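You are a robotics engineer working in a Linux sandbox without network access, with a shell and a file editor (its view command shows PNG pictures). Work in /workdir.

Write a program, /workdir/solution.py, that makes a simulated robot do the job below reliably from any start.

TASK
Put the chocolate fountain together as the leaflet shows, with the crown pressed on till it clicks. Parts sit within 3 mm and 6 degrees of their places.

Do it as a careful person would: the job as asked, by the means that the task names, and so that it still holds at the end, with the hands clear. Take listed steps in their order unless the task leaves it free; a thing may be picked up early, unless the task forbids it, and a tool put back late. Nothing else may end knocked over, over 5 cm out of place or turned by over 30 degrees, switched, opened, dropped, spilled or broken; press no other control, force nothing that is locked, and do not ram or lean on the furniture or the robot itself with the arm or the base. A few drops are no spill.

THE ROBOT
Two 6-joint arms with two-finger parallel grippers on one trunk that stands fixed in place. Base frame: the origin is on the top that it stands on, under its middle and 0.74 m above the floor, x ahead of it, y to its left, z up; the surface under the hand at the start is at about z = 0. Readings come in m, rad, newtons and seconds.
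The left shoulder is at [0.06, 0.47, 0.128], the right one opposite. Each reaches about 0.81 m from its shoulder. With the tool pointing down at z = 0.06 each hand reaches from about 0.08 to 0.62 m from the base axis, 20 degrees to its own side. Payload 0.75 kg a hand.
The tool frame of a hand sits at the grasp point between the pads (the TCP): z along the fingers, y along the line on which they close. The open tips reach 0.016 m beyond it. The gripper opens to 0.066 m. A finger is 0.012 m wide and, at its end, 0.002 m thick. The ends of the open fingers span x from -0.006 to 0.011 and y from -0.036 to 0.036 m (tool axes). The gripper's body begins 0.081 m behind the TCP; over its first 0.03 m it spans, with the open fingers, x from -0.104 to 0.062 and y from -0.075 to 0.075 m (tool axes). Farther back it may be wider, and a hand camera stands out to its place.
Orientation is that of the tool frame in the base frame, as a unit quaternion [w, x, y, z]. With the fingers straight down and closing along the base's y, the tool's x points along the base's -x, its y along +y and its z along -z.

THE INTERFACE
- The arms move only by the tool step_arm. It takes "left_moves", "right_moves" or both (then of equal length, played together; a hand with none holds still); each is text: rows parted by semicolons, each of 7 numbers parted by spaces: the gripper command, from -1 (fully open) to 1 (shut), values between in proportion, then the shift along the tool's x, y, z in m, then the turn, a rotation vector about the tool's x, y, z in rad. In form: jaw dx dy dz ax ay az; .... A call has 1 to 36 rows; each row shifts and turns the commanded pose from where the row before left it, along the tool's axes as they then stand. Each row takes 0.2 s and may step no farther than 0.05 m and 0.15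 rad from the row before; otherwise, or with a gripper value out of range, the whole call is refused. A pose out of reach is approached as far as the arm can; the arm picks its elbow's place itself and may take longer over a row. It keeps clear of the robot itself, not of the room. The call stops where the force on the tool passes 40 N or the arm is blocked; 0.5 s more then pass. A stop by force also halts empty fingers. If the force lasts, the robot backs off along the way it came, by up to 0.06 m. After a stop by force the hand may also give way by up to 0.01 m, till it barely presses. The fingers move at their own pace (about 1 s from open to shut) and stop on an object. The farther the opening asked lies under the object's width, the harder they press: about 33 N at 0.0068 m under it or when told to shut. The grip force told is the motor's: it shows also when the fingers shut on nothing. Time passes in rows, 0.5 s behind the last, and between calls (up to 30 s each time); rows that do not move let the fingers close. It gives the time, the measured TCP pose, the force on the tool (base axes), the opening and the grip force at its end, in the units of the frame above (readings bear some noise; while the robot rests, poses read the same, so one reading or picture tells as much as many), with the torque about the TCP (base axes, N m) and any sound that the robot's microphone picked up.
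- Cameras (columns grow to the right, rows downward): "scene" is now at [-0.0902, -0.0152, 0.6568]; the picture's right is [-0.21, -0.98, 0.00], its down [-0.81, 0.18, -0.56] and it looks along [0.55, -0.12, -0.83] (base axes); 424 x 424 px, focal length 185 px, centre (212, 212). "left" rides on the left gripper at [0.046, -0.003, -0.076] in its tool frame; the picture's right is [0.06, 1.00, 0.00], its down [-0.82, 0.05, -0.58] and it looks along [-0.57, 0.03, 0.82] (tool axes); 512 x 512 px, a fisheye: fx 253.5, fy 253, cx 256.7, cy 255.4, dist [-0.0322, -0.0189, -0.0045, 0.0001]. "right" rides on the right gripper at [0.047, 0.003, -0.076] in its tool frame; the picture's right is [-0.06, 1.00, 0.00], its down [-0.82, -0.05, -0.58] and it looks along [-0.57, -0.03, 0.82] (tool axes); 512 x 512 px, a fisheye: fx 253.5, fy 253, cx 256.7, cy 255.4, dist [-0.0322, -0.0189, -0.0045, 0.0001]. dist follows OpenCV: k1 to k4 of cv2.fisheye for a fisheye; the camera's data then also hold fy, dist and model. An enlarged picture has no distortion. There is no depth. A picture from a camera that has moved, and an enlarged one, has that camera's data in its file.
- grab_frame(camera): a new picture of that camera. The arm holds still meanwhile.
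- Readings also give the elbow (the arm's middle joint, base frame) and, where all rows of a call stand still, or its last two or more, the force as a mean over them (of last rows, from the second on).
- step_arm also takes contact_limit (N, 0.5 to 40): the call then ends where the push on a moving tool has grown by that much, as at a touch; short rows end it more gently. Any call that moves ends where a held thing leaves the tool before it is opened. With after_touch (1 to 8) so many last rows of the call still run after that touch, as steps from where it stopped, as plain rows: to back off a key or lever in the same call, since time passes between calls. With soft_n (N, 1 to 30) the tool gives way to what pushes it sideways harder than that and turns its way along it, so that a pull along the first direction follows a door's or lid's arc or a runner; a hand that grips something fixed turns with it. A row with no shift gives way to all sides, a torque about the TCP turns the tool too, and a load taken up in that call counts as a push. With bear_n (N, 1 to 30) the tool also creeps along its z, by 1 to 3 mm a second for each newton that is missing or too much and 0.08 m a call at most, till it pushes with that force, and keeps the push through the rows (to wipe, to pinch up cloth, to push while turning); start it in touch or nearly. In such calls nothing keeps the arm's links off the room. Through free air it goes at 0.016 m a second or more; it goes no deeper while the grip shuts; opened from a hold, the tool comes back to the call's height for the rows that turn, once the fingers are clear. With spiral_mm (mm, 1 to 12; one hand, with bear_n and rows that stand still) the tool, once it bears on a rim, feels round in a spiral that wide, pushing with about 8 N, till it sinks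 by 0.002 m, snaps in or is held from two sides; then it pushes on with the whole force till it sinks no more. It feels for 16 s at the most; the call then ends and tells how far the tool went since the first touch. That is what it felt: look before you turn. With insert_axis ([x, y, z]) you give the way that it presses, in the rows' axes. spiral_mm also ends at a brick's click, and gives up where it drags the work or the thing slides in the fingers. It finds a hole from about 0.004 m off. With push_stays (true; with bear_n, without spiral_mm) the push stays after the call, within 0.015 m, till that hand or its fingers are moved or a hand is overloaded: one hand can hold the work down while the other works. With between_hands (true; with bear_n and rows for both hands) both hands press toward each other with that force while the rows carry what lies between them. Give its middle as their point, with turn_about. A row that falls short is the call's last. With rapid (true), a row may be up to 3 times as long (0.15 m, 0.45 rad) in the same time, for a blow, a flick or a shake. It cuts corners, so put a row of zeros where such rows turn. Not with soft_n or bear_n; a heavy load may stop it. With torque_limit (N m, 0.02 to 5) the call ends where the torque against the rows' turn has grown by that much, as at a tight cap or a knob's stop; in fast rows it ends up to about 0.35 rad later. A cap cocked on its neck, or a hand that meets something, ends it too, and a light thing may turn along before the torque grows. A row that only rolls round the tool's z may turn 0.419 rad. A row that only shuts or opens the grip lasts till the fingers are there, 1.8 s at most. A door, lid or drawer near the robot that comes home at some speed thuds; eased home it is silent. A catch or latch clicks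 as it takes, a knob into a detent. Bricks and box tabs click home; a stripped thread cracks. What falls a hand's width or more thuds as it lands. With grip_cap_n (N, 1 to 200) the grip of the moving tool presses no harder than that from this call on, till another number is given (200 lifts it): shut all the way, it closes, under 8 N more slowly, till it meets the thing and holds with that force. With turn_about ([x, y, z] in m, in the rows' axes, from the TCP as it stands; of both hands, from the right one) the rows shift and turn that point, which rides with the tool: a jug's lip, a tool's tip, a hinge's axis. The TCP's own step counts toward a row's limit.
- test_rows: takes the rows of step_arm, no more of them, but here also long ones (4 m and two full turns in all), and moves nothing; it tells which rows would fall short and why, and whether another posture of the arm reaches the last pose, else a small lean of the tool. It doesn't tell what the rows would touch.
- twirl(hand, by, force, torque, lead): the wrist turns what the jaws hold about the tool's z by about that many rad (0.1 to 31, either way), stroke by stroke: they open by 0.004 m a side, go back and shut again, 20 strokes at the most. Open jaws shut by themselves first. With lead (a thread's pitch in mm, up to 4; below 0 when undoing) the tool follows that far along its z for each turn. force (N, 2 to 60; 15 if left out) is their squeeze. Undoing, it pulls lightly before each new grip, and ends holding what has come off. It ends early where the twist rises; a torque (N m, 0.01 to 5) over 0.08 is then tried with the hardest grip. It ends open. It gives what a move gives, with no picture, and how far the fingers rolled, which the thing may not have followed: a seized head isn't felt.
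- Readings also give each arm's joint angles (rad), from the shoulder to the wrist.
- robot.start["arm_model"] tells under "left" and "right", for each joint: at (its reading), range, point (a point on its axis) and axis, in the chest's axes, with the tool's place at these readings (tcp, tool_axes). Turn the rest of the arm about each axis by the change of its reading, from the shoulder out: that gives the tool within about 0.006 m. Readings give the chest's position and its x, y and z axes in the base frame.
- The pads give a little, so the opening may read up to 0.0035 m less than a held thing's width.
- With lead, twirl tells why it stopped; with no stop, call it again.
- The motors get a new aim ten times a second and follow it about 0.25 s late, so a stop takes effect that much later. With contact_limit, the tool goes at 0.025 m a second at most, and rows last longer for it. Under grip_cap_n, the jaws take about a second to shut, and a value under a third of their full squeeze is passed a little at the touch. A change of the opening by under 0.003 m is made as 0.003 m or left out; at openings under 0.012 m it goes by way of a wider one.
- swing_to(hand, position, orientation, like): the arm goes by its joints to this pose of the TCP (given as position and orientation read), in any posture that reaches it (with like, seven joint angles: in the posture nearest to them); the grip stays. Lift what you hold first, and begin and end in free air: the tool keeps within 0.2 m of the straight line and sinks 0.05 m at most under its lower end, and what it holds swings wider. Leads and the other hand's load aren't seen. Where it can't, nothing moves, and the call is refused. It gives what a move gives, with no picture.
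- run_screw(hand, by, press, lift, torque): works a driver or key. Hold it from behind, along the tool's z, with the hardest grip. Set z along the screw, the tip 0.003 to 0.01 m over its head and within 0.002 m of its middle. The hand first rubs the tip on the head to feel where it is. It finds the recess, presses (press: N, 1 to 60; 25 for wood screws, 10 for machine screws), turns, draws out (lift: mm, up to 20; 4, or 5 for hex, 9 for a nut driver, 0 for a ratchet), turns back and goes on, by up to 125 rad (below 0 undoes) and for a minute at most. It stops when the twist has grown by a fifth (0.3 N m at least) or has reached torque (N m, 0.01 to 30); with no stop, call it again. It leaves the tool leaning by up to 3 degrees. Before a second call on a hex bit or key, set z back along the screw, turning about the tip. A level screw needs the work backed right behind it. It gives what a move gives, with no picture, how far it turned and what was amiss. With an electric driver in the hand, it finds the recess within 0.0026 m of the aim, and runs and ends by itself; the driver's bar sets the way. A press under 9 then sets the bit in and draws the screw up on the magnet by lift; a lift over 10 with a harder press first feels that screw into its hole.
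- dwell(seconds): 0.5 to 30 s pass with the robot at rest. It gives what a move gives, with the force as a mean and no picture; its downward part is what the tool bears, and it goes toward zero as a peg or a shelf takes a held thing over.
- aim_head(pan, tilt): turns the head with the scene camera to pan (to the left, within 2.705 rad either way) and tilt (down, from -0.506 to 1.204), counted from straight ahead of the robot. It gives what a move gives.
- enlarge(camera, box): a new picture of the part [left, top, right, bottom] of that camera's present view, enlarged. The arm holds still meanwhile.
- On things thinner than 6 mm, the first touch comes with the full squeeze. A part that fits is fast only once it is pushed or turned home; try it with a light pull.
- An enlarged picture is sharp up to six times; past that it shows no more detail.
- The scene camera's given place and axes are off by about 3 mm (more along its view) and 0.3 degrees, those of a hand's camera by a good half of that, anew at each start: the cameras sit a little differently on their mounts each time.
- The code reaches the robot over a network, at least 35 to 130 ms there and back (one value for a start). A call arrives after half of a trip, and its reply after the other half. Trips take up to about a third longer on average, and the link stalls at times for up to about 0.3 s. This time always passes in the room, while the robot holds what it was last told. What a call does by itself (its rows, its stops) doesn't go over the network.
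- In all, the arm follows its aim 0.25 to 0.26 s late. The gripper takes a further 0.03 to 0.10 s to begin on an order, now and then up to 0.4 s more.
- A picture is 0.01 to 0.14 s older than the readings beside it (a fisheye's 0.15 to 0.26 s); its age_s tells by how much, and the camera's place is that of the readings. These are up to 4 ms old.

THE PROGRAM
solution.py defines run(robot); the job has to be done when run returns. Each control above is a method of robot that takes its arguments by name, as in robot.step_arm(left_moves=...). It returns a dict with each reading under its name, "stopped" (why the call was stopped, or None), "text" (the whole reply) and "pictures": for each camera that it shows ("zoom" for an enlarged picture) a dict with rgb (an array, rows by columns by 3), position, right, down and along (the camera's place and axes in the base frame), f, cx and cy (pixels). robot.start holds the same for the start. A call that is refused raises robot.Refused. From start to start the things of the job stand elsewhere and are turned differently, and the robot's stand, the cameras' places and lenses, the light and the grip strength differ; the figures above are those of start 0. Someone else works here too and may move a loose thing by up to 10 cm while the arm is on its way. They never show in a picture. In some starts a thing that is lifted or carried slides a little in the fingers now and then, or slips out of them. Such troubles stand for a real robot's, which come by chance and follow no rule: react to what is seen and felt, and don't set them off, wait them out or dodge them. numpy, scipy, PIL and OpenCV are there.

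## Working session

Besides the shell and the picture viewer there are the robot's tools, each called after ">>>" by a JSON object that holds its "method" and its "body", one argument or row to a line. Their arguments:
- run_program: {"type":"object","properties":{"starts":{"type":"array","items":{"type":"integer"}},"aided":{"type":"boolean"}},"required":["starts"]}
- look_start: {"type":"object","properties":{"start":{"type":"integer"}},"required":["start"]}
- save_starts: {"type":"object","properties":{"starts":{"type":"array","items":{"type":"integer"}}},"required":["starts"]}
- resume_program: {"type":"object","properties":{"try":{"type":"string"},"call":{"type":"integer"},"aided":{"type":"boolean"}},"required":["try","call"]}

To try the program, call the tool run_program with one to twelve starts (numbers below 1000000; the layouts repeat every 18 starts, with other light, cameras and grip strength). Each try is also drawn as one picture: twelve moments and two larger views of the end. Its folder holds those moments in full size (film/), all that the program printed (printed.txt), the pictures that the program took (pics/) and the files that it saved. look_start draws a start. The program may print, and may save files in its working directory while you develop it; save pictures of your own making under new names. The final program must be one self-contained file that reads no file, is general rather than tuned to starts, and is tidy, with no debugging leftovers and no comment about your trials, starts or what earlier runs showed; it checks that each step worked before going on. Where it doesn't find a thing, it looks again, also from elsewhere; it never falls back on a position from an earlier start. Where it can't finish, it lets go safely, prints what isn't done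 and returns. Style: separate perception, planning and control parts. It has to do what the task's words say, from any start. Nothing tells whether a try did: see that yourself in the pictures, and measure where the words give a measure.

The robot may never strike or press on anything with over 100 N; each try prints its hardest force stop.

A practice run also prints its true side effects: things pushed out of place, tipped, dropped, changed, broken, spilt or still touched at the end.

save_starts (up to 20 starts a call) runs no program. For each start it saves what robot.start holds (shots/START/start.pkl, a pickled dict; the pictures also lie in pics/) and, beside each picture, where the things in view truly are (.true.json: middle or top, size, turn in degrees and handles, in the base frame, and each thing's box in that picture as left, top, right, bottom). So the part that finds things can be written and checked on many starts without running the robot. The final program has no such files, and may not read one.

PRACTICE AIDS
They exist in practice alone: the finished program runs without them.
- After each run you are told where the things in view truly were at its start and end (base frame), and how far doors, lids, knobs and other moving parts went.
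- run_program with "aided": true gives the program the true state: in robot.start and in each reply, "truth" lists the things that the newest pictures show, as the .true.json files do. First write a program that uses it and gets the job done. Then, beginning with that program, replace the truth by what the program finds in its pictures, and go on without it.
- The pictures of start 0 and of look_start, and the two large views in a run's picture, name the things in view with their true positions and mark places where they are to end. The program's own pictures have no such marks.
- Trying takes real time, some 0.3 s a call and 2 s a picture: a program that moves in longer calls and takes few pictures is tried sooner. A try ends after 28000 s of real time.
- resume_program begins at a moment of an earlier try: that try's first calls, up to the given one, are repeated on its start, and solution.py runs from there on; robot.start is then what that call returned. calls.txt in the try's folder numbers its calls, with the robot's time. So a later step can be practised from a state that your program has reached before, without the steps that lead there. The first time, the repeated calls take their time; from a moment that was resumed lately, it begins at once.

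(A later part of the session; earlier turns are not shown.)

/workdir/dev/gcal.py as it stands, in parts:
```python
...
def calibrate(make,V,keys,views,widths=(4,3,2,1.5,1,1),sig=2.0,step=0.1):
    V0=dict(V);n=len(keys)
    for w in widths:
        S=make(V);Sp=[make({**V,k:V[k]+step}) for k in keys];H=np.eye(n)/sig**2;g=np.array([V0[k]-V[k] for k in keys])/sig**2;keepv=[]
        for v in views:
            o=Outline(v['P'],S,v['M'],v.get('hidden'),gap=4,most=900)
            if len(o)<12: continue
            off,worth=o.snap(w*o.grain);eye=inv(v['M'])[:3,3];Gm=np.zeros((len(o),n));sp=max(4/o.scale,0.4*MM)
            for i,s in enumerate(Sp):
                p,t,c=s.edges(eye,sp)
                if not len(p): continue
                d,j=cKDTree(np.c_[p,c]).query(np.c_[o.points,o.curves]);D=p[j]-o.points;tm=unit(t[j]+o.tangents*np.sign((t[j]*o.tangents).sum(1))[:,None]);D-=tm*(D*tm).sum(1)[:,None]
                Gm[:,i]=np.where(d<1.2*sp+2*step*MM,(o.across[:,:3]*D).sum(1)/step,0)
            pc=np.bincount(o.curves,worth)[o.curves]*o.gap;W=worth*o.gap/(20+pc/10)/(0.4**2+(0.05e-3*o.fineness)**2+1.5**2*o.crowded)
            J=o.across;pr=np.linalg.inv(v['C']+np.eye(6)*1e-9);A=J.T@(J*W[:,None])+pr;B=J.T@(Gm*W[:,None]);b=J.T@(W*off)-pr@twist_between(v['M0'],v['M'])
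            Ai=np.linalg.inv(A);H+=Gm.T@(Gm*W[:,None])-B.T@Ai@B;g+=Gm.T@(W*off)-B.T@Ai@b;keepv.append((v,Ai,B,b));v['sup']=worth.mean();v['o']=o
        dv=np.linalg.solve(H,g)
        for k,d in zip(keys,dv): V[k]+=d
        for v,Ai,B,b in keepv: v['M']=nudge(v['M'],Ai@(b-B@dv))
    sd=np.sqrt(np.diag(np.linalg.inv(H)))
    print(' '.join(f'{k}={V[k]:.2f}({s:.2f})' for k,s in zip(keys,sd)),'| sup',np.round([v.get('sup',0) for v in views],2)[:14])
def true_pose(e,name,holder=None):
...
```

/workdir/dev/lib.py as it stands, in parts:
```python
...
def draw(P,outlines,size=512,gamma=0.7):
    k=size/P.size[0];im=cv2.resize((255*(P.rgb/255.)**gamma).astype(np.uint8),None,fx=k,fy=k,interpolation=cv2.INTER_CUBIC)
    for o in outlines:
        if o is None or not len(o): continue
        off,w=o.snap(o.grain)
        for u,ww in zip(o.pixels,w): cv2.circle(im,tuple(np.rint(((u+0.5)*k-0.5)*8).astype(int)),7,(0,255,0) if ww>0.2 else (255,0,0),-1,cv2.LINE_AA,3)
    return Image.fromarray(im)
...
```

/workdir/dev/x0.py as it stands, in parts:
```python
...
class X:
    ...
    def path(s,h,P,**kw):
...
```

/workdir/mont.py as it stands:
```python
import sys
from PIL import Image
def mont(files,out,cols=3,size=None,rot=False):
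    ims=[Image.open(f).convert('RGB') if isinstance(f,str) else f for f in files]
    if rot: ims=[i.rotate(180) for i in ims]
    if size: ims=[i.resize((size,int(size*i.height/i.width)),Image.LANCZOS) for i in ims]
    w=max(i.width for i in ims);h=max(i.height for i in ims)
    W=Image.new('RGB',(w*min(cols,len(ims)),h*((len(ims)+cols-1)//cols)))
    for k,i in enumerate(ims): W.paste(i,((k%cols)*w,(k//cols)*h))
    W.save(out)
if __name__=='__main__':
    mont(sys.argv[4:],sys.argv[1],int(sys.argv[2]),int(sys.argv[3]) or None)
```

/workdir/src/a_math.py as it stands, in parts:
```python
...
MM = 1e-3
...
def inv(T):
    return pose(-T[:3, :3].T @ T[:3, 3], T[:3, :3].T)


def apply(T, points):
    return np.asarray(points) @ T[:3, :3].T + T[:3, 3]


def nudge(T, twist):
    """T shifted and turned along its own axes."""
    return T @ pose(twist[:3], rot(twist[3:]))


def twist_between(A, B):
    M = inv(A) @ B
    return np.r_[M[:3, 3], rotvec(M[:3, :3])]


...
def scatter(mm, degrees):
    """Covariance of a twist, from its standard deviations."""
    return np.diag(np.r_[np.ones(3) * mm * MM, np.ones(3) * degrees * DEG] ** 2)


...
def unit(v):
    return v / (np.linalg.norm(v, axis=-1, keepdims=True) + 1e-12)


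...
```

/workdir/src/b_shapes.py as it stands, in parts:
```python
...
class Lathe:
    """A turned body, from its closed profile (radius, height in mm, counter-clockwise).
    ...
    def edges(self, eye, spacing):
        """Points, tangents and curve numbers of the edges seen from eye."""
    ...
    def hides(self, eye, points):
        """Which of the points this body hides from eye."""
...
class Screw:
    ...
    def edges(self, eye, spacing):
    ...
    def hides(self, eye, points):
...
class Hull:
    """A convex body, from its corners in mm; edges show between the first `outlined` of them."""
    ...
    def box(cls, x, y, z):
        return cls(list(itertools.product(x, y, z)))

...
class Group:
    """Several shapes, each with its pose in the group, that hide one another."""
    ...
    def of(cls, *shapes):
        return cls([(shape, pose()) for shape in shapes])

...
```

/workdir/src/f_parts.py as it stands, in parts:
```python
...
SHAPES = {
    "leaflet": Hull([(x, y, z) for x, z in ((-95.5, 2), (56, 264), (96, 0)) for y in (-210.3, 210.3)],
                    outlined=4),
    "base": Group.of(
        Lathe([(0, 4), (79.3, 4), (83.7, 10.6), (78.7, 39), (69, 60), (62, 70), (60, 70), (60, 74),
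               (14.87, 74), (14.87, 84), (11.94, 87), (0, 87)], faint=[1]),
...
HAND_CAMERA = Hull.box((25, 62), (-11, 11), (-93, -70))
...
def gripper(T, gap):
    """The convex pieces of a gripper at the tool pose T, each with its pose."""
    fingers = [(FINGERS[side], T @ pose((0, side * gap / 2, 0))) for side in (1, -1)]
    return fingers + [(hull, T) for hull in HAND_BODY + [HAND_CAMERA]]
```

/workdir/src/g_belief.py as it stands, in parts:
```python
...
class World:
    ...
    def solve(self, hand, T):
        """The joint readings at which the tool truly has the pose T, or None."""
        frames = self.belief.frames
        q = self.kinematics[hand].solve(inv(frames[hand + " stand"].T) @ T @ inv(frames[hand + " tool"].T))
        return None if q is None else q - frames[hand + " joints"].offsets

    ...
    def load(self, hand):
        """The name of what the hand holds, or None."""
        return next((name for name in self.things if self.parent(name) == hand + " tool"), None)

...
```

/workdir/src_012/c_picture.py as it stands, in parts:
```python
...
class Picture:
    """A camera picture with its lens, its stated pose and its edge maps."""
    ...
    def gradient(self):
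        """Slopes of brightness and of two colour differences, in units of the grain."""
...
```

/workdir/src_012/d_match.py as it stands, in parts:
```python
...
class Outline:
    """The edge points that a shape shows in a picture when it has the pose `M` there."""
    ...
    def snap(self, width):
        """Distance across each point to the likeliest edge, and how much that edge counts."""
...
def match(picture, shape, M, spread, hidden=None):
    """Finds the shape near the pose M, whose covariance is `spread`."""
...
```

View /workdir/pics/m.png

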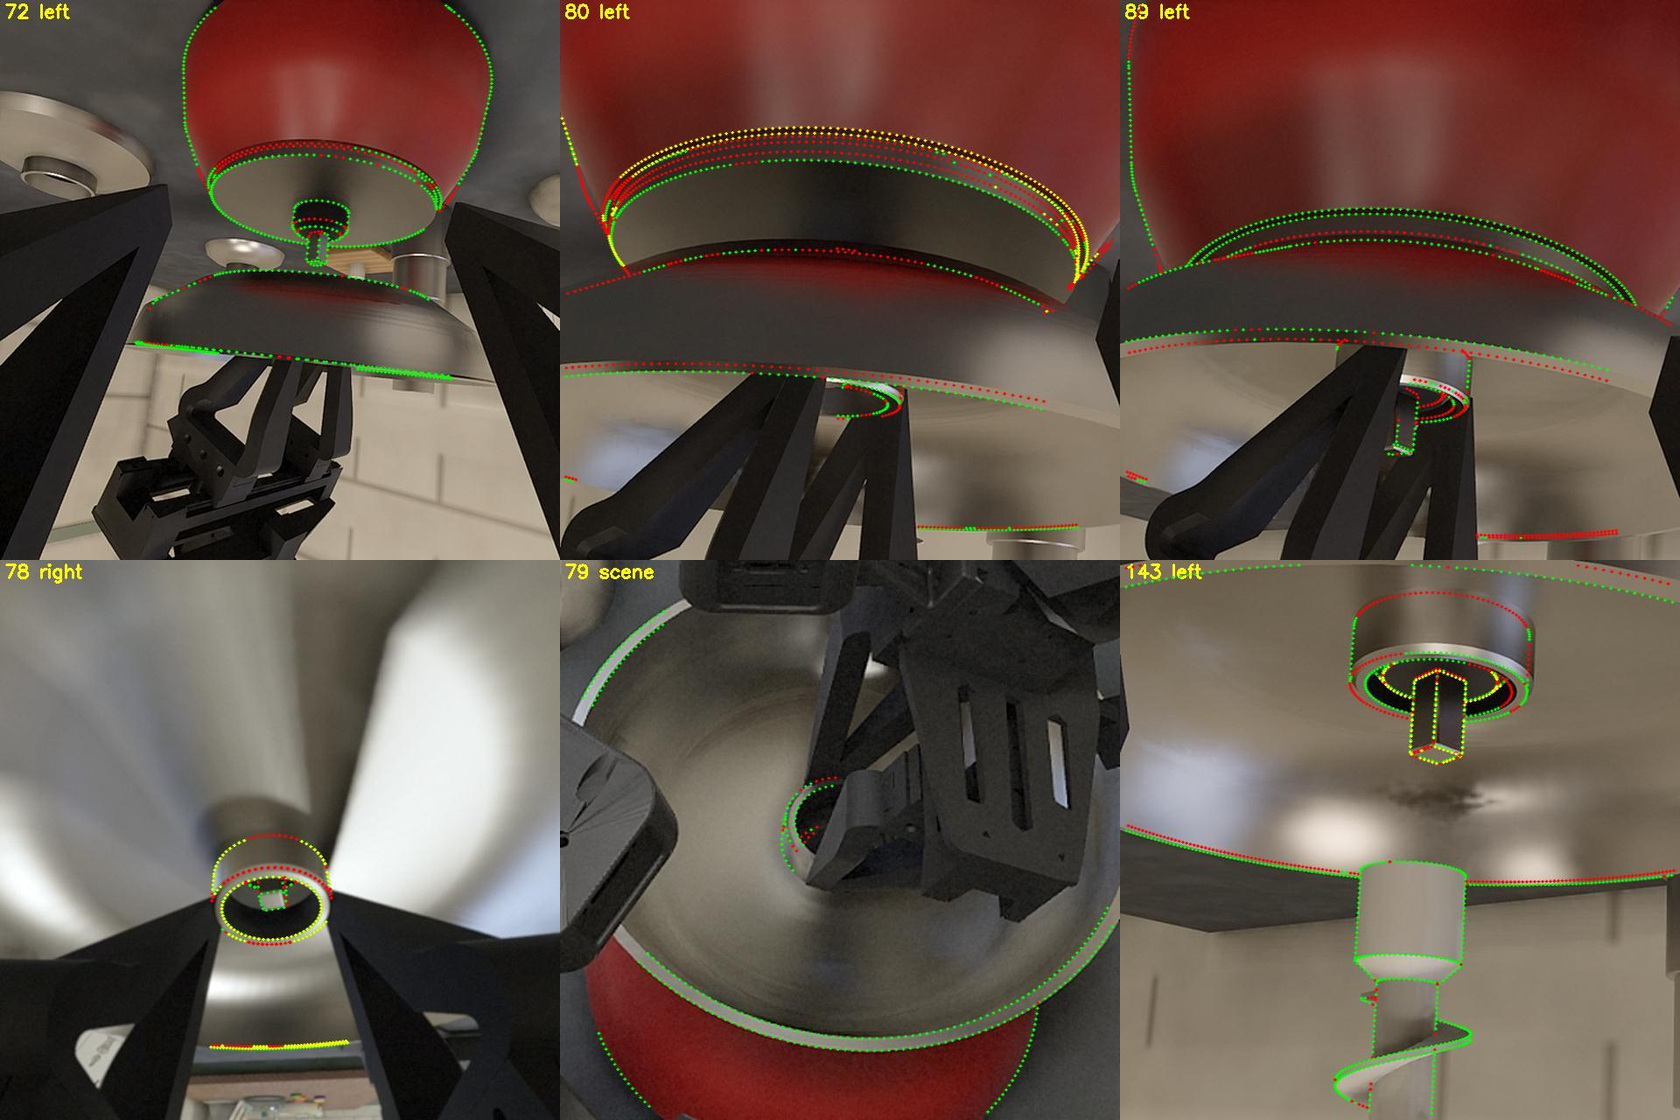

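```bash
cd /workdir; cat src/b_shapes.py | sed -n 1,135p; R=runs/013_start5/pics; ls $R | sed -n 100,110p; python - <<'E'
import json,glob
T={}
for f in glob.glob('/workdir/shots/0/pics/*.true.json'):
    for t in json.load(open(f))['things']: T[t['name']]=t
for n,t in T.items(): print(n,t['size'],t['foot_top_z'])
E
```

```text
# ======================================================================================
# Shapes
# ======================================================================================

def along_line(line, spacing):
    """Evenly spaced points of a polyline, and its direction at each."""
    run = np.r_[0, np.cumsum(np.linalg.norm(np.diff(line, axis=0), axis=1))]
    count = max(1, int(round(run[-1] / spacing)))
    at = (np.arange(count) + 0.5) / count * run[-1]
    piece = np.searchsorted(run, at) - 1
    tangents = unit(line[piece + 1] - line[piece])
    return line[piece] + tangents * (at - run[piece])[:, None], tangents


def convex_profile(points):
    """Radii and heights, counter-clockwise, of the convex turned body that holds the points."""
    radii, heights = np.hypot(points[:, 0], points[:, 1]), points[:, 2]
    profile = np.c_[np.r_[radii, 0, 0], np.r_[heights, heights.min(), heights.max()]].round(4)
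    return profile[ConvexHull(profile).vertices]


class Lathe:
    """A turned body, from its closed profile (radius, height in mm, counter-clockwise).

    `faint` lists the profile's corners that give no dependable edge."""

    def __init__(self, profile, faint=()):
        self.a = np.array(profile, float) * MM
        self.b = np.roll(self.a, -1, 0)
        d = self.b - self.a
        self.length = np.linalg.norm(d, axis=1)
        self.normal = np.c_[d[:, 1], -d[:, 0]] / self.length[:, None]
        self.faint = set(faint)
        self.radius, self.height = self.a.max(0)
        self.middle = UP * self.height / 2

    def edges(self, eye, spacing):
        """Points, tangents and curve numbers of the edges seen from eye."""
        far, towards = np.hypot(eye[0], eye[1]) + 1e-9, np.arctan2(eye[1], eye[0])
        found = []

        def add(number, phi, rz, tangent, normal):
            c, s = np.cos(phi), np.sin(phi)
            rz = np.broadcast_to(rz, (len(phi), 2))
            tr, tphi, tz = tangent
            found.append(np.c_[rz[:, 0] * c, rz[:, 0] * s, rz[:, 1],
                               tr * c - tphi * s, tr * s + tphi * c, np.full(len(phi), tz),
                               normal[0] * c, normal[0] * s, np.full(len(phi), normal[1]),
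                               np.full(len(phi), number)])

        for i, (r, z) in enumerate(self.a):
            before, after = self.normal[i - 1], self.normal[i]
            if r > 0 and i not in self.faint:
                count = max(12, int(2 * np.pi * r / spacing))
                phi = np.arange(count) * 2 * np.pi / count
                facing = [n[0] * (far * np.cos(phi - towards) - r) + n[1] * (eye[2] - z) > 0
                          for n in (before, after)]
                convex = before[0] * after[1] - before[1] * after[0] > 0
                keep = (facing[0] ^ facing[1]) & convex
                if before @ after < np.cos(40 * DEG):
                    keep |= facing[0] & facing[1]
                add(3 * i, phi[keep], (r, z), (0, 1, 0), unit(before + after))
            if after[0] > 0.05 and not {i, (i + 1) % len(self.a)} <= self.faint:
                limb = (after[0] * r - after[1] * (eye[2] - z)) / (after[0] * far)
                count = int(round(self.length[i] / spacing))
                if abs(limb) < 1 and count:
                    along = (np.arange(count)[:, None] + 0.5) / count
                    for k, side in ((1, 1), (2, -1)):
                        add(3 * i + k, np.full(count, towards + side * np.arccos(limb)),
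                            self.a[i] + along * (self.b[i] - self.a[i]),
                            (-after[1], 0, after[0]), after)
        rows = np.vstack(found)
        rows = rows[~self.hides(eye, rows[:, :3] + 0.25 * MM * rows[:, 6:9])]
        return rows[:, :3], rows[:, 3:6], rows[:, 9].astype(int)

    def hides(self, eye, points):
        """Which of the points this body hides from eye."""
        d = eye - points
        miss = np.linalg.norm(np.cross(self.middle - points, unit(d)), axis=1)
        near = miss < np.hypot(self.radius, self.height / 2)
        (x, y, z), (dx, dy, dz) = points[near].T[:, :, None], d[near].T[:, :, None]
        nr, nz = self.normal.T
        rest = (self.normal * self.a).sum(1) - nz * z
        A = nr ** 2 * (dx * dx + dy * dy) - (nz * dz) ** 2
        B = nr ** 2 * (x * dx + y * dy) + rest * nz * dz
        C = nr ** 2 * (x * x + y * y) - rest ** 2
        root = np.sqrt(np.maximum(B * B - A * C, 0))
        A = np.where(np.abs(A) < 1e-18, 1e-18, A)
        hidden = np.zeros(len(points), bool)
        for t in ((-B + root) / A, (-B - root) / A):
            r, h = np.hypot(x + t * dx, y + t * dy) - self.a[:, 0], z + t * dz - self.a[:, 1]
            along = h * nr - r * nz
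            hidden[near] |= ((t > 0) & (t < 1) & (np.abs(r * nr + h * nz) < 1e-6)
                             & (along >= 0) & (along <= self.length)).any(1)
        return hidden

    def surface(self, spacing):
        rings = np.vstack([self.a, along_line(np.vstack([self.a, self.a[:1]]), spacing)[0]])
        return np.array([(r * np.cos(phi), r * np.sin(phi), z) for r, z in rings for phi in
                         np.linspace(0, 2 * np.pi, int(2 * np.pi * r / spacing) + 3)[1:]])


class Screw:
    """A thin right-handed flight (mm) that rises from the height `start` on the x axis."""

    def __init__(self, inner, outer, start, pitch, turns, thickness):
        self.inner, self.outer, self.start = inner * MM, outer * MM, start * MM
        self.rise, self.sweep = pitch * MM / (2 * np.pi), turns * 2 * np.pi
        self.thickness = thickness * MM
        phi = np.linspace(0, self.sweep, int(48 * turns))
        rim = np.c_[self.outer * np.cos(phi), self.outer * np.sin(phi), self.start + self.rise * phi]
        root = rim * (inner / outer, inner / outer, 1)
        self.lines = [rim, np.array([root[0], rim[0]]), np.array([root[-1], rim[-1]])]
        self.middle = UP * rim[:, 2].mean()

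    def edges(self, eye, spacing):
        found = []
        for k, (line, side) in enumerate(itertools.product(self.lines, (1, -1))):
            points, tangents = along_line(line + side * UP * self.thickness / 2, spacing)
            outward = unit(points * (1, 1, 0))
            face = side * (UP - np.cross(UP, outward) * self.rise / self.outer)
            facing = [((eye - points) * n).sum(1) > 0 for n in (outward, face)]
            keep = (facing[0] | facing[1]) & ~self.hides(eye, points + MM * unit(eye - points))
            found.append((points[keep], tangents[keep], np.full(keep.sum(), k)))
        return tuple(np.concatenate(column) for column in zip(*found))

    def hides(self, eye, points):
        d = unit(eye - points)
        flat = (d[:, :2] ** 2).sum(1) + 1e-9
        nearest = -(points[:, :2] * d[:, :2]).sum(1) / flat
        half = nearest ** 2 - ((points[:, :2] ** 2).sum(1) - self.outer ** 2) / flat
        half = np.sqrt(np.maximum(half, 0))
        steps = np.maximum(nearest[:, None] + half[:, None] * np.linspace(-1, 1, 13), 0)
        x, y, z = np.moveaxis(points[:, None] + steps[..., None] * d[:, None], -1, 0)
        height = (z - self.start) / self.rise
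085_zoom.png
086_zoom.json
086_zoom.png
087_zoom.json
087_zoom.png
094_zoom.json
094_zoom.png
095_zoom.json
095_zoom.png
096_zoom.json
096_zoom.png
fountain base [0.168, 0.168, 0.103] [0.0, 0.103]
basin [0.184, 0.184, 0.035] [0.0, 0.035]
auger [0.026, 0.026, 0.168] [0.014, 0.182]
tower [0.053, 0.053, 0.166] [0.0, 0.166]
large tier [0.14, 0.14, 0.035] [0.0, 0.035]
middle tier [0.112, 0.112, 0.035] [0.0, 0.035]
small tier [0.086, 0.086, 0.035] [0.0, 0.035]
auger guide [0.034, 0.032, 0.034] [0.0, 0.034]
crown [0.056, 0.056, 0.022] [0.0, 0.022]
drying peg [0.09, 0.09, 0.029] [0.0, 0.029]
leaflet [0.42, 0.193, 0.265] [0.0, 0.265]
```

```bash
cd /workdir; R=runs/013_start5/pics; python mont.py pics/m.png 2 800 $R/080_zoom.png $R/089_zoom.png $R/140_zoom.png $R/072_zoom.png
```

```text
Traceback (most recent call last):
  File "/workdir/mont.py", line 12, in <module>
    mont(sys.argv[4:],sys.argv[1],int(sys.argv[2]),int(sys.argv[3]) or None)
    ~~~~^^^^^^^^^^^^^^^^^^^^^^^^^^^^^^^^^^^^^^^^^^^^^^^^^^^^^^^^^^^^^^^^^^^^
  File "/workdir/mont.py", line 4, in mont
    ims=[Image.open(f).convert('RGB') if isinstance(f,str) else f for f in files]
         ~~~~~~~~~~^^^
FileNotFoundError: [Errno 2] No such file or directory: 'runs/013_start5/pics/089_zoom.png'
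```

View /workdir/pics/m.png

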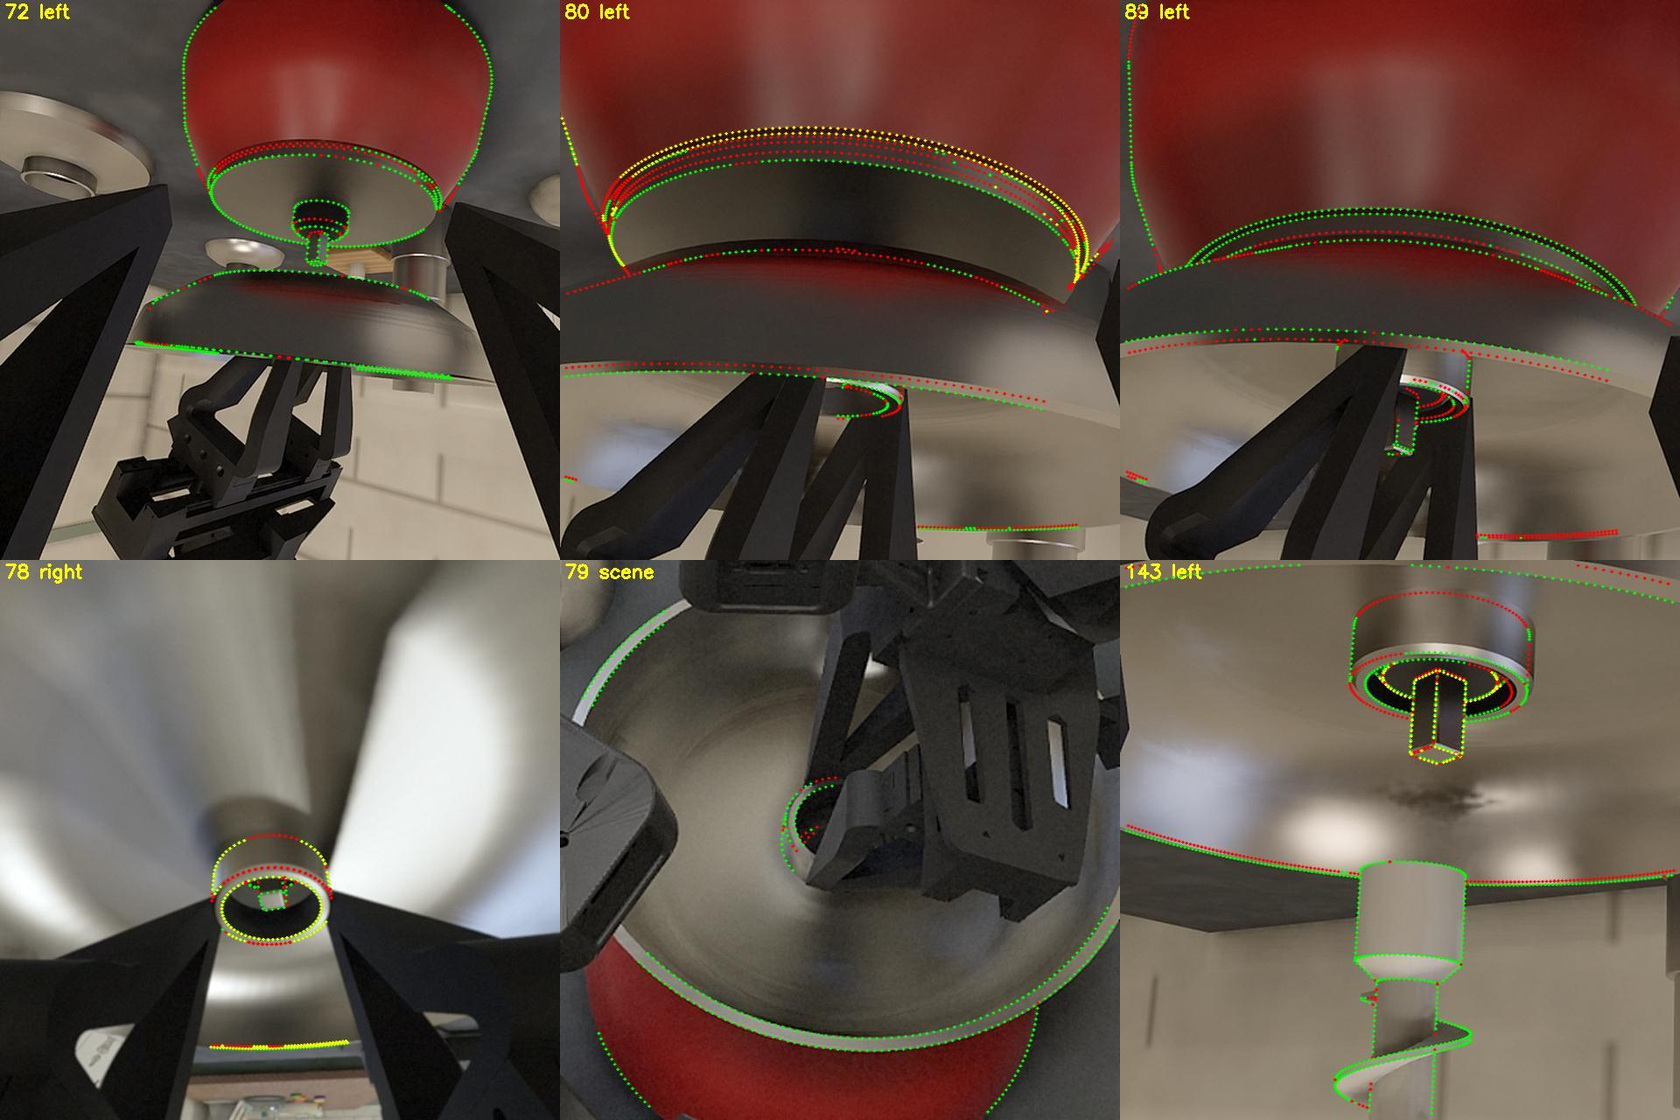

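```bash
cd /workdir; cat > dev/views.py <<'E'
from lib import *
import functools
@functools.lru_cache(None)
def run_data(run):
    L=pickle.load(open(f'/workdir/runs/{run}/log.pkl','rb'));F=pickle.load(open(f'/workdir/runs/{run}/fits.pkl','rb'))
    files=sorted(glob.glob(f'/workdir/runs/{run}/pics/*_zoom.png'),key=lambda f:int(os.path.basename(f).split('_')[0]))
    Z=[e for e in L if 'zoom' in e['cams']]
    return {e['n']:e for e in L},F,dict(zip([e['n'] for e in Z],files)),len(Z),len(files)
def picture(run,n):
    L,F,files,*_=run_data(run);d=dict(L[n]['cams']['zoom']);d['rgb']=np.array(Image.open(files[n]).convert('RGB'));return Picture(d)
def hidden_of(f):
    hulls=[(h,inv(T)) for hand,(T0,gap) in f['tools'].items() for h,T in gripper(T0,gap) if not (h is HAND_CAMERA and hand==f['camera'])]
    shapes=[(SHAPES[o],inv(M)) for o,M in f['others'].items() if o!=f['name']]
    def test(points):
        lifted,result=points-1.5*MM*unit(points),np.zeros(len(points),bool)
        for hull,B in hulls: result|=hull.hides(B[:3,3],apply(B,lifted),margin=2.5*MM)
        for shape,B in shapes: result|=shape.hides(B[:3,3],apply(B,lifted))
        return result
    return test
if __name__=='__main__':
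    run=sys.argv[1];print(run_data(run)[3:])
    mont([Image.fromarray((255*(picture(run,int(n)).rgb/255.)**.7).astype(np.uint8)) for n in sys.argv[4:]],'/workdir/pics/m.png',int(sys.argv[2]),int(sys.argv[3]))
E
cd dev; python views.py 013_start5 2 800 80 89 140 72
```

```text
(466, 466)
```

View /workdir/pics/m.png

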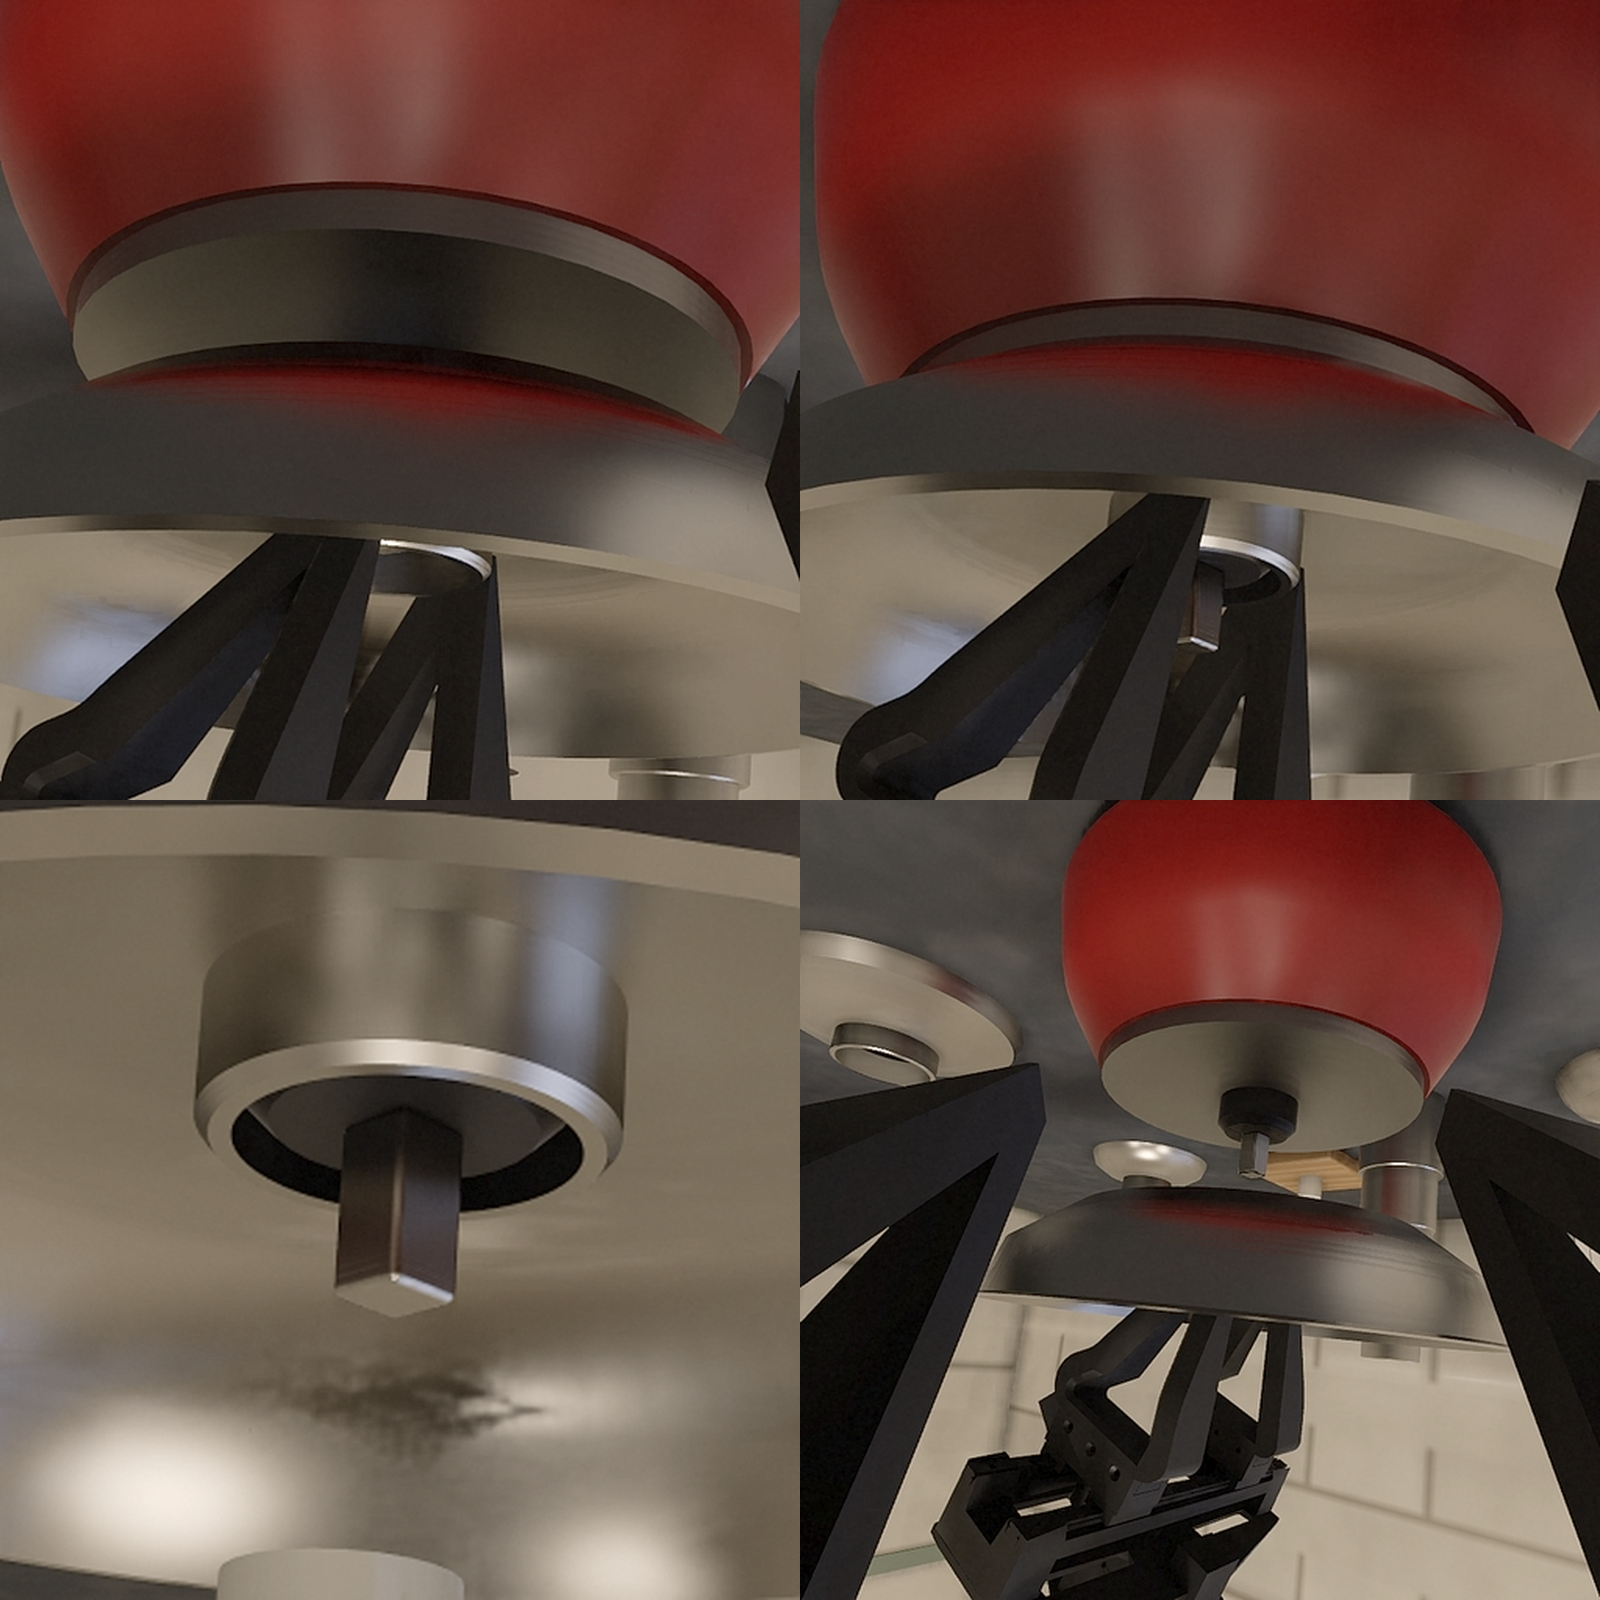

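```bash
cd /workdir; cat > dev/cal3.py <<'E'
from views import *
from scipy.spatial import cKDTree
RUNS=os.environ.get('RUNS','013_start0 013_start2 013_start5 013_start7').split()
def collect(name,per=30,least=0.3,scale=1.5,nmax=520):
    out=[]
    for run in RUNS:
        L,F,files,*_=run_data(run);c={}
        for f in F:
            if f['name']==name and f['n'] in files and f['support']>least and not f['jolt'] and f['n']<nmax:
                cam=L[f['n']]['cams']['zoom']
                if cam['f']/np.linalg.norm(f['M'][:3,3])/1e3>scale: c.setdefault((f['camera']=='scene',f['held']==f['camera']+' tool'),[]).append(f)
        for k,fs in c.items():
            m=per//2 if k!=(False,False) else per
            for i in sorted(set(np.linspace(0,len(fs)-1,min(m,len(fs))).astype(int))):
                f=fs[i];out.append(dict(run=run,n=f['n'],f=f,kind='scene' if k[0] else 'held' if k[1] else 'hand',M=f['M'],M0=f['M'],C=scatter(2.5,[1,1,3 if name in('auger','base') else .01])))
    return out
def load(v):
    if 'P' not in v:
        v['P']=picture(v['run'],v['n']);v['P']._gradient=[g for g in v['P'].gradient()]
    return v['P']
def rematch(S,views):
    for v in views:
        P=load(v);f=match(P,S,v['M0'],v['C'],hidden_of(v['f']));P._maps={}
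        v['sup']=f.support if f else 0
        if f: v['M']=f.M;v['o']=f.outline
def calibrate(make,V,keys,views,widths=(2.5,1.7,1.2,1,1),sig=1.5,step=0.1):
    V0=dict(V);n=len(keys)
    for w in widths:
        S=make(V);Sp=[make({**V,k:V[k]+step}) for k in keys];H=np.eye(n)/sig**2;g=np.array([V0[k]-V[k] for k in keys])/sig**2;keepv=[]
        for v in views:
            o=Outline(load(v),S,v['M'],hidden_of(v['f']),gap=4,most=900)
            if len(o)<12: continue
            off,worth=o.snap(w*o.grain);eye=inv(v['M'])[:3,3];Gm=np.zeros((len(o),n));sp=max(4/o.scale,0.4*MM)
            for i,s in enumerate(Sp):
                p,t,c=s.edges(eye,sp)
                if not len(p): continue
                d,j=cKDTree(np.c_[p,c]).query(np.c_[o.points,o.curves]);D=p[j]-o.points;tm=unit(t[j]+o.tangents*np.sign((t[j]*o.tangents).sum(1))[:,None]);D-=tm*(D*tm).sum(1)[:,None]
                Gm[:,i]=np.where(d<1.2*sp+2*step*MM,(o.across[:,:3]*D).sum(1)/step,0)
            pc=np.bincount(o.curves,worth)[o.curves]*o.gap;W=worth*o.gap/(20+pc/10)/(0.4**2+(0.05e-3*o.fineness)**2+1.5**2*o.crowded)
            J=o.across;pr=np.linalg.inv(v['C']+np.eye(6)*1e-9);A=J.T@(J*W[:,None])+pr;B=J.T@(Gm*W[:,None]);b=J.T@(W*off)-pr@twist_between(v['M0'],v['M'])
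            Ai=np.linalg.inv(A);H+=Gm.T@(Gm*W[:,None])-B.T@Ai@B;g+=Gm.T@(W*off)-B.T@Ai@b;keepv.append((v,Ai,B,b));v['sup']=o.snap(o.grain)[1].mean();v['o']=o
        dv=np.linalg.solve(H,g)
        for k,d in zip(keys,dv): V[k]+=d
        for v,Ai,B,b in keepv: v['M']=nudge(v['M'],Ai@(b-B@dv))
    sd=np.sqrt(np.diag(np.linalg.inv(H)))
    print(' '.join(f'{k}={V[k]:.2f}({s:.2f})' for k,s in zip(keys,sd)));report(views)
def report(views):
    print('   support',{k:(len(s),round(float(np.mean(s)),3)) for k in ('scene','held','hand') for s in [[v['sup'] for v in views if v['kind']==k]] if s},flush=True)
def curves(views):
    rows={}
    for v in views:
        o=v['o'];off,w=o.snap(o.grain)
        for c in np.unique(o.curves): m=o.curves==c;rows.setdefault(int(c),{}).setdefault(v['kind'],[]).append((m.sum(),w[m].sum()))
    for c in sorted(rows): print(f'   curve {c} (v{c//3} {"ring" if c%3==0 else "limb"})',{k:(int(sum(a for a,b in r)/len(r)),round(float(sum(b for a,b in r)/sum(a for a,b in r)),2)) for k,r in rows[c].items()})
def show(views,idx,out='/workdir/pics/m.png',cols=3,size=560):
    ims=[]
    for i in idx:
        v=views[i];im=draw(load(v),[v['o']],size);ims.append(im)
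    mont(ims,out,cols,size)
def fit_part(name,make,V,keys,rounds=2,**kw):
    views=collect(name,**kw);rematch(SHAPES[name],views);report(views)
    for r in range(rounds):
        rematch(make(V),views);report(views);calibrate(make,V,keys,[v for v in views if v['sup']>0.35])
    views=[v for v in views if 'o' in v];curves(views);return views
E
cat > dev/c_basin.py <<'E'
from cal3 import *
V=dict(hb=15.1,b1=58,b2r=81,b2z=15,rin=88,hr=18.25,fz=2.8,hz=15,c=1.4,cz=1.4)
def make(v): return Lathe([(v['hb'],0),(v['b1'],0),(v['b2r'],v['b2z']),(92,35),(v['rin'],35),(78,15),(55,v['fz']),(v['hr'],v['fz']),(v['hr'],v['hz']-v['cz']),(v['hr']-v['c'],v['hz']),(v['hb'],v['hz'])],faint=[0])
views=fit_part('basin',make,V,list(V),per=14)
h=[i for i,v in enumerate(views) if v['kind']=='hand'];show(views,h[3::len(h)//5][:5]+[[i for i,v in enumerate(views) if v['kind']=='held'][3]],'/workdir/pics/m1.png')
E
cat > dev/c_base.py <<'E'
from cal3 import *
V=dict(r0=79.3,z1=10.6,r2=78.7,z2=39,r3=69,z3=60,r4=62,z4=68,pr=60,hr=14.87,hz1=84,hr2=11.94,sw=3.8,st=103.3,hz=87)
def make(v): return Group.of(Lathe([(0,4),(v['r0'],4),(84,v['z1']),(v['r2'],v['z2']),(v['r3'],v['z3']),(v['r4'],v['z4']),(v['pr'],v['z4']),(v['pr'],74),(v['hr'],74),(v['hr'],v['hz1']),(v['hr2'],v['hz']),(0,v['hz'])],faint=[1]),Hull.box((-v['sw'],v['sw']),(-v['sw'],v['sw']),(v['hz'],v['st'])))
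views=fit_part('base',make,V,list(V),per=16,nmax=160)
h=[i for i,v in enumerate(views) if v['kind']=='hand'];show(views,h[::len(h)//5][:5]+[[i for i,v in enumerate(views) if v['kind']=='scene'][0]],'/workdir/pics/m2.png')
E
cd dev; (time python c_basin.py > /tmp/o1 2>&1 &  python c_base.py > /tmp/o2 2>&1; wait); cat /tmp/o1 /tmp/o2
```

```text
   support {'scene': (28, 0.811), 'held': (28, 0.526), 'hand': (56, 0.657)}
   support {'scene': (28, 0.808), 'held': (28, 0.625), 'hand': (56, 0.672)}
hb=15.15(0.02) b1=60.35(0.09) b2r=81.26(0.08) b2z=14.81(0.06) rin=87.98(0.01) hr=18.58(0.02) fz=2.10(0.04) hz=14.88(0.02) c=1.30(0.02) cz=1.44(0.08)
   support {'scene': (28, 0.821), 'held': (28, 0.666), 'hand': (56, 0.68)}
   support {'scene': (28, 0.819), 'held': (28, 0.665), 'hand': (56, 0.683)}
hb=15.20(0.02) b1=61.21(0.07) b2r=82.82(0.06) b2z=15.67(0.07) rin=87.98(0.01) hr=18.64(0.02) fz=1.97(0.04) hz=14.85(0.02) c=1.30(0.02) cz=1.47(0.09)
   support {'scene': (28, 0.818), 'held': (28, 0.666), 'hand': (56, 0.691)}
   curve 3 (v1 ring) {'hand': (47, 0.64)}
   curve 4 (v1 limb) {'hand': (14, 0.63)}
   curve 5 (v1 limb) {'hand': (18, 0.65)}
   curve 6 (v2 ring) {'scene': (25, 0.52), 'hand': (35, 0.57)}
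   curve 7 (v2 limb) {'scene': (10, 0.87), 'hand': (9, 0.56)}
   curve 8 (v2 limb) {'scene': (10, 0.88), 'hand': (10, 0.51)}
   curve 9 (v3 ring) {'scene': (183, 0.86), 'held': (49, 0.58), 'hand': (106, 0.6)}
   curve 12 (v4 ring) {'scene': (176, 0.81), 'held': (48, 0.6), 'hand': (112, 0.61)}
   curve 21 (v7 ring) {'scene': (27, 0.66), 'held': (33, 0.48), 'hand': (38, 0.43)}
   curve 22 (v7 limb) {'scene': (5, 0.65), 'held': (3, 0.52), 'hand': (9, 0.79)}
   curve 23 (v7 limb) {'scene': (5, 0.65), 'held': (3, 0.58), 'hand': (9, 0.78)}
   curve 24 (v8 ring) {'scene': (51, 0.56), 'held': (30, 0.75), 'hand': (58, 0.73)}
   curve 25 (v8 limb) {'held': (1, 0.7), 'hand': (1, 0.34)}
   curve 26 (v8 limb) {'hand': (1, 0.42), 'held': (1, 0.74)}
   curve 27 (v9 ring) {'scene': (48, 0.74), 'held': (57, 0.66), 'hand': (75, 0.52)}
   curve 30 (v10 ring) {'scene': (41, 0.91), 'held': (64, 0.85), 'hand': (64, 0.85)}
   support {'scene': (32, 0.559), 'hand': (32, 0.478)}
   support {'scene': (32, 0.574), 'hand': (32, 0.519)}
r0=79.03(0.28) z1=10.55(0.09) r2=79.07(0.07) z2=38.59(0.19) r3=69.81(0.48) z3=55.39(0.84) r4=62.02(0.04) z4=67.99(0.03) pr=60.09(0.03) hr=15.01(0.03) hz1=84.00(0.08) hr2=11.97(0.02) sw=3.72(0.01) st=102.71(0.07) hz=86.86(0.06)
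   support {'scene': (31, 0.589), 'hand': (32, 0.56)}
   support {'scene': (32, 0.579), 'hand': (32, 0.562)}
r0=79.04(0.26) z1=10.54(0.09) r2=79.16(0.07) z2=38.25(0.20) r3=72.69(0.44) z3=50.55(0.76) r4=62.02(0.04) z4=67.97(0.03) pr=60.09(0.03) hr=15.02(0.03) hz1=84.02(0.08) hr2=11.97(0.02) sw=3.72(0.01) st=102.72(0.07) hz=86.90(0.06)
   support {'scene': (31, 0.589), 'hand': (32, 0.567)}
   curve 4 (v1 limb) {'hand': (4, 0.72)}
   curve 5 (v1 limb) {'hand': (4, 0.61)}
   curve 6 (v2 ring) {'scene': (73, 0.76), 'hand': (67, 0.7)}
   curve 7 (v2 limb) {'scene': (13, 0.74), 'hand': (15, 0.75)}
   curve 8 (v2 limb) {'scene': (13, 0.81), 'hand': (12, 0.72)}
   curve 9 (v3 ring) {'scene': (46, 0.77), 'hand': (13, 0.72)}
   curve 10 (v3 limb) {'scene': (7, 0.51), 'hand': (7, 0.73)}
   curve 11 (v3 limb) {'scene': (7, 0.59), 'hand': (7, 0.72)}
   curve 12 (v4 ring) {'scene': (7, 0.75), 'hand': (3, 0.79)}
   curve 13 (v4 limb) {'hand': (9, 0.73)}
   curve 14 (v4 limb) {'hand': (7, 0.73)}
   curve 15 (v5 ring) {'scene': (97, 0.46), 'hand': (92, 0.68)}
   curve 18 (v6 ring) {'scene': (74, 0.53), 'hand': (81, 0.62)}
   curve 19 (v6 limb) {'scene': (3, 0.89), 'hand': (4, 0.73)}
   curve 20 (v6 limb) {'scene': (3, 0.86), 'hand': (4, 0.68)}
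   curve 21 (v7 ring) {'scene': (153, 0.87), 'hand': (75, 0.52)}
   curve 24 (v8 ring) {'scene': (22, 0.87), 'hand': (20, 0.73)}
   curve 25 (v8 limb) {'scene': (2, 0.81), 'hand': (3, 0.61)}
   curve 26 (v8 limb) {'scene': (3, 0.85), 'hand': (3, 0.32)}
   curve 27 (v9 ring) {'scene': (14, 0.59), 'hand': (10, 0.24)}
   curve 28 (v9 limb) {'hand': (4, 0.73)}
   curve 29 (v9 limb) {'hand': (3, 0.75)}
   curve 30 (v10 ring) {'scene': (27, 0.37), 'hand': (40, 0.51)}
   curve 100 (v33 limb) {'scene': (3, 0.18), 'hand': (8, 0.41)}
   curve 101 (v33 limb) {'scene': (3, 0.29), 'hand': (8, 0.39)}
   curve 102 (v34 ring) {'hand': (4, 0.28)}
   curve 103 (v34 limb) {'hand': (6, 0.42)}
   curve 104 (v34 limb) {'hand': (12, 0.41)}
   curve 105 (v35 ring) {'scene': (7, 0.22), 'hand': (14, 0.58)}
   curve 106 (v35 limb) {'scene': (4, 0.69), 'hand': (7, 0.65)}
   curve 107 (v35 limb) {'scene': (7, 0.43), 'hand': (15, 0.57)}
   curve 108 (v36 ring) {'scene': (3, 0.69), 'hand': (6, 0.57)}
   curve 109 (v36 limb) {'scene': (7, 0.19), 'hand': (16, 0.55)}
   curve 110 (v36 limb) {'scene': (3, 0.73), 'hand': (7, 0.29)}
   curve 111 (v37 ring) {'scene': (3, 0.59), 'hand': (7, 0.69)}
real	3m19.495s
user	3m33.321s
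sys	0m2.411s
```

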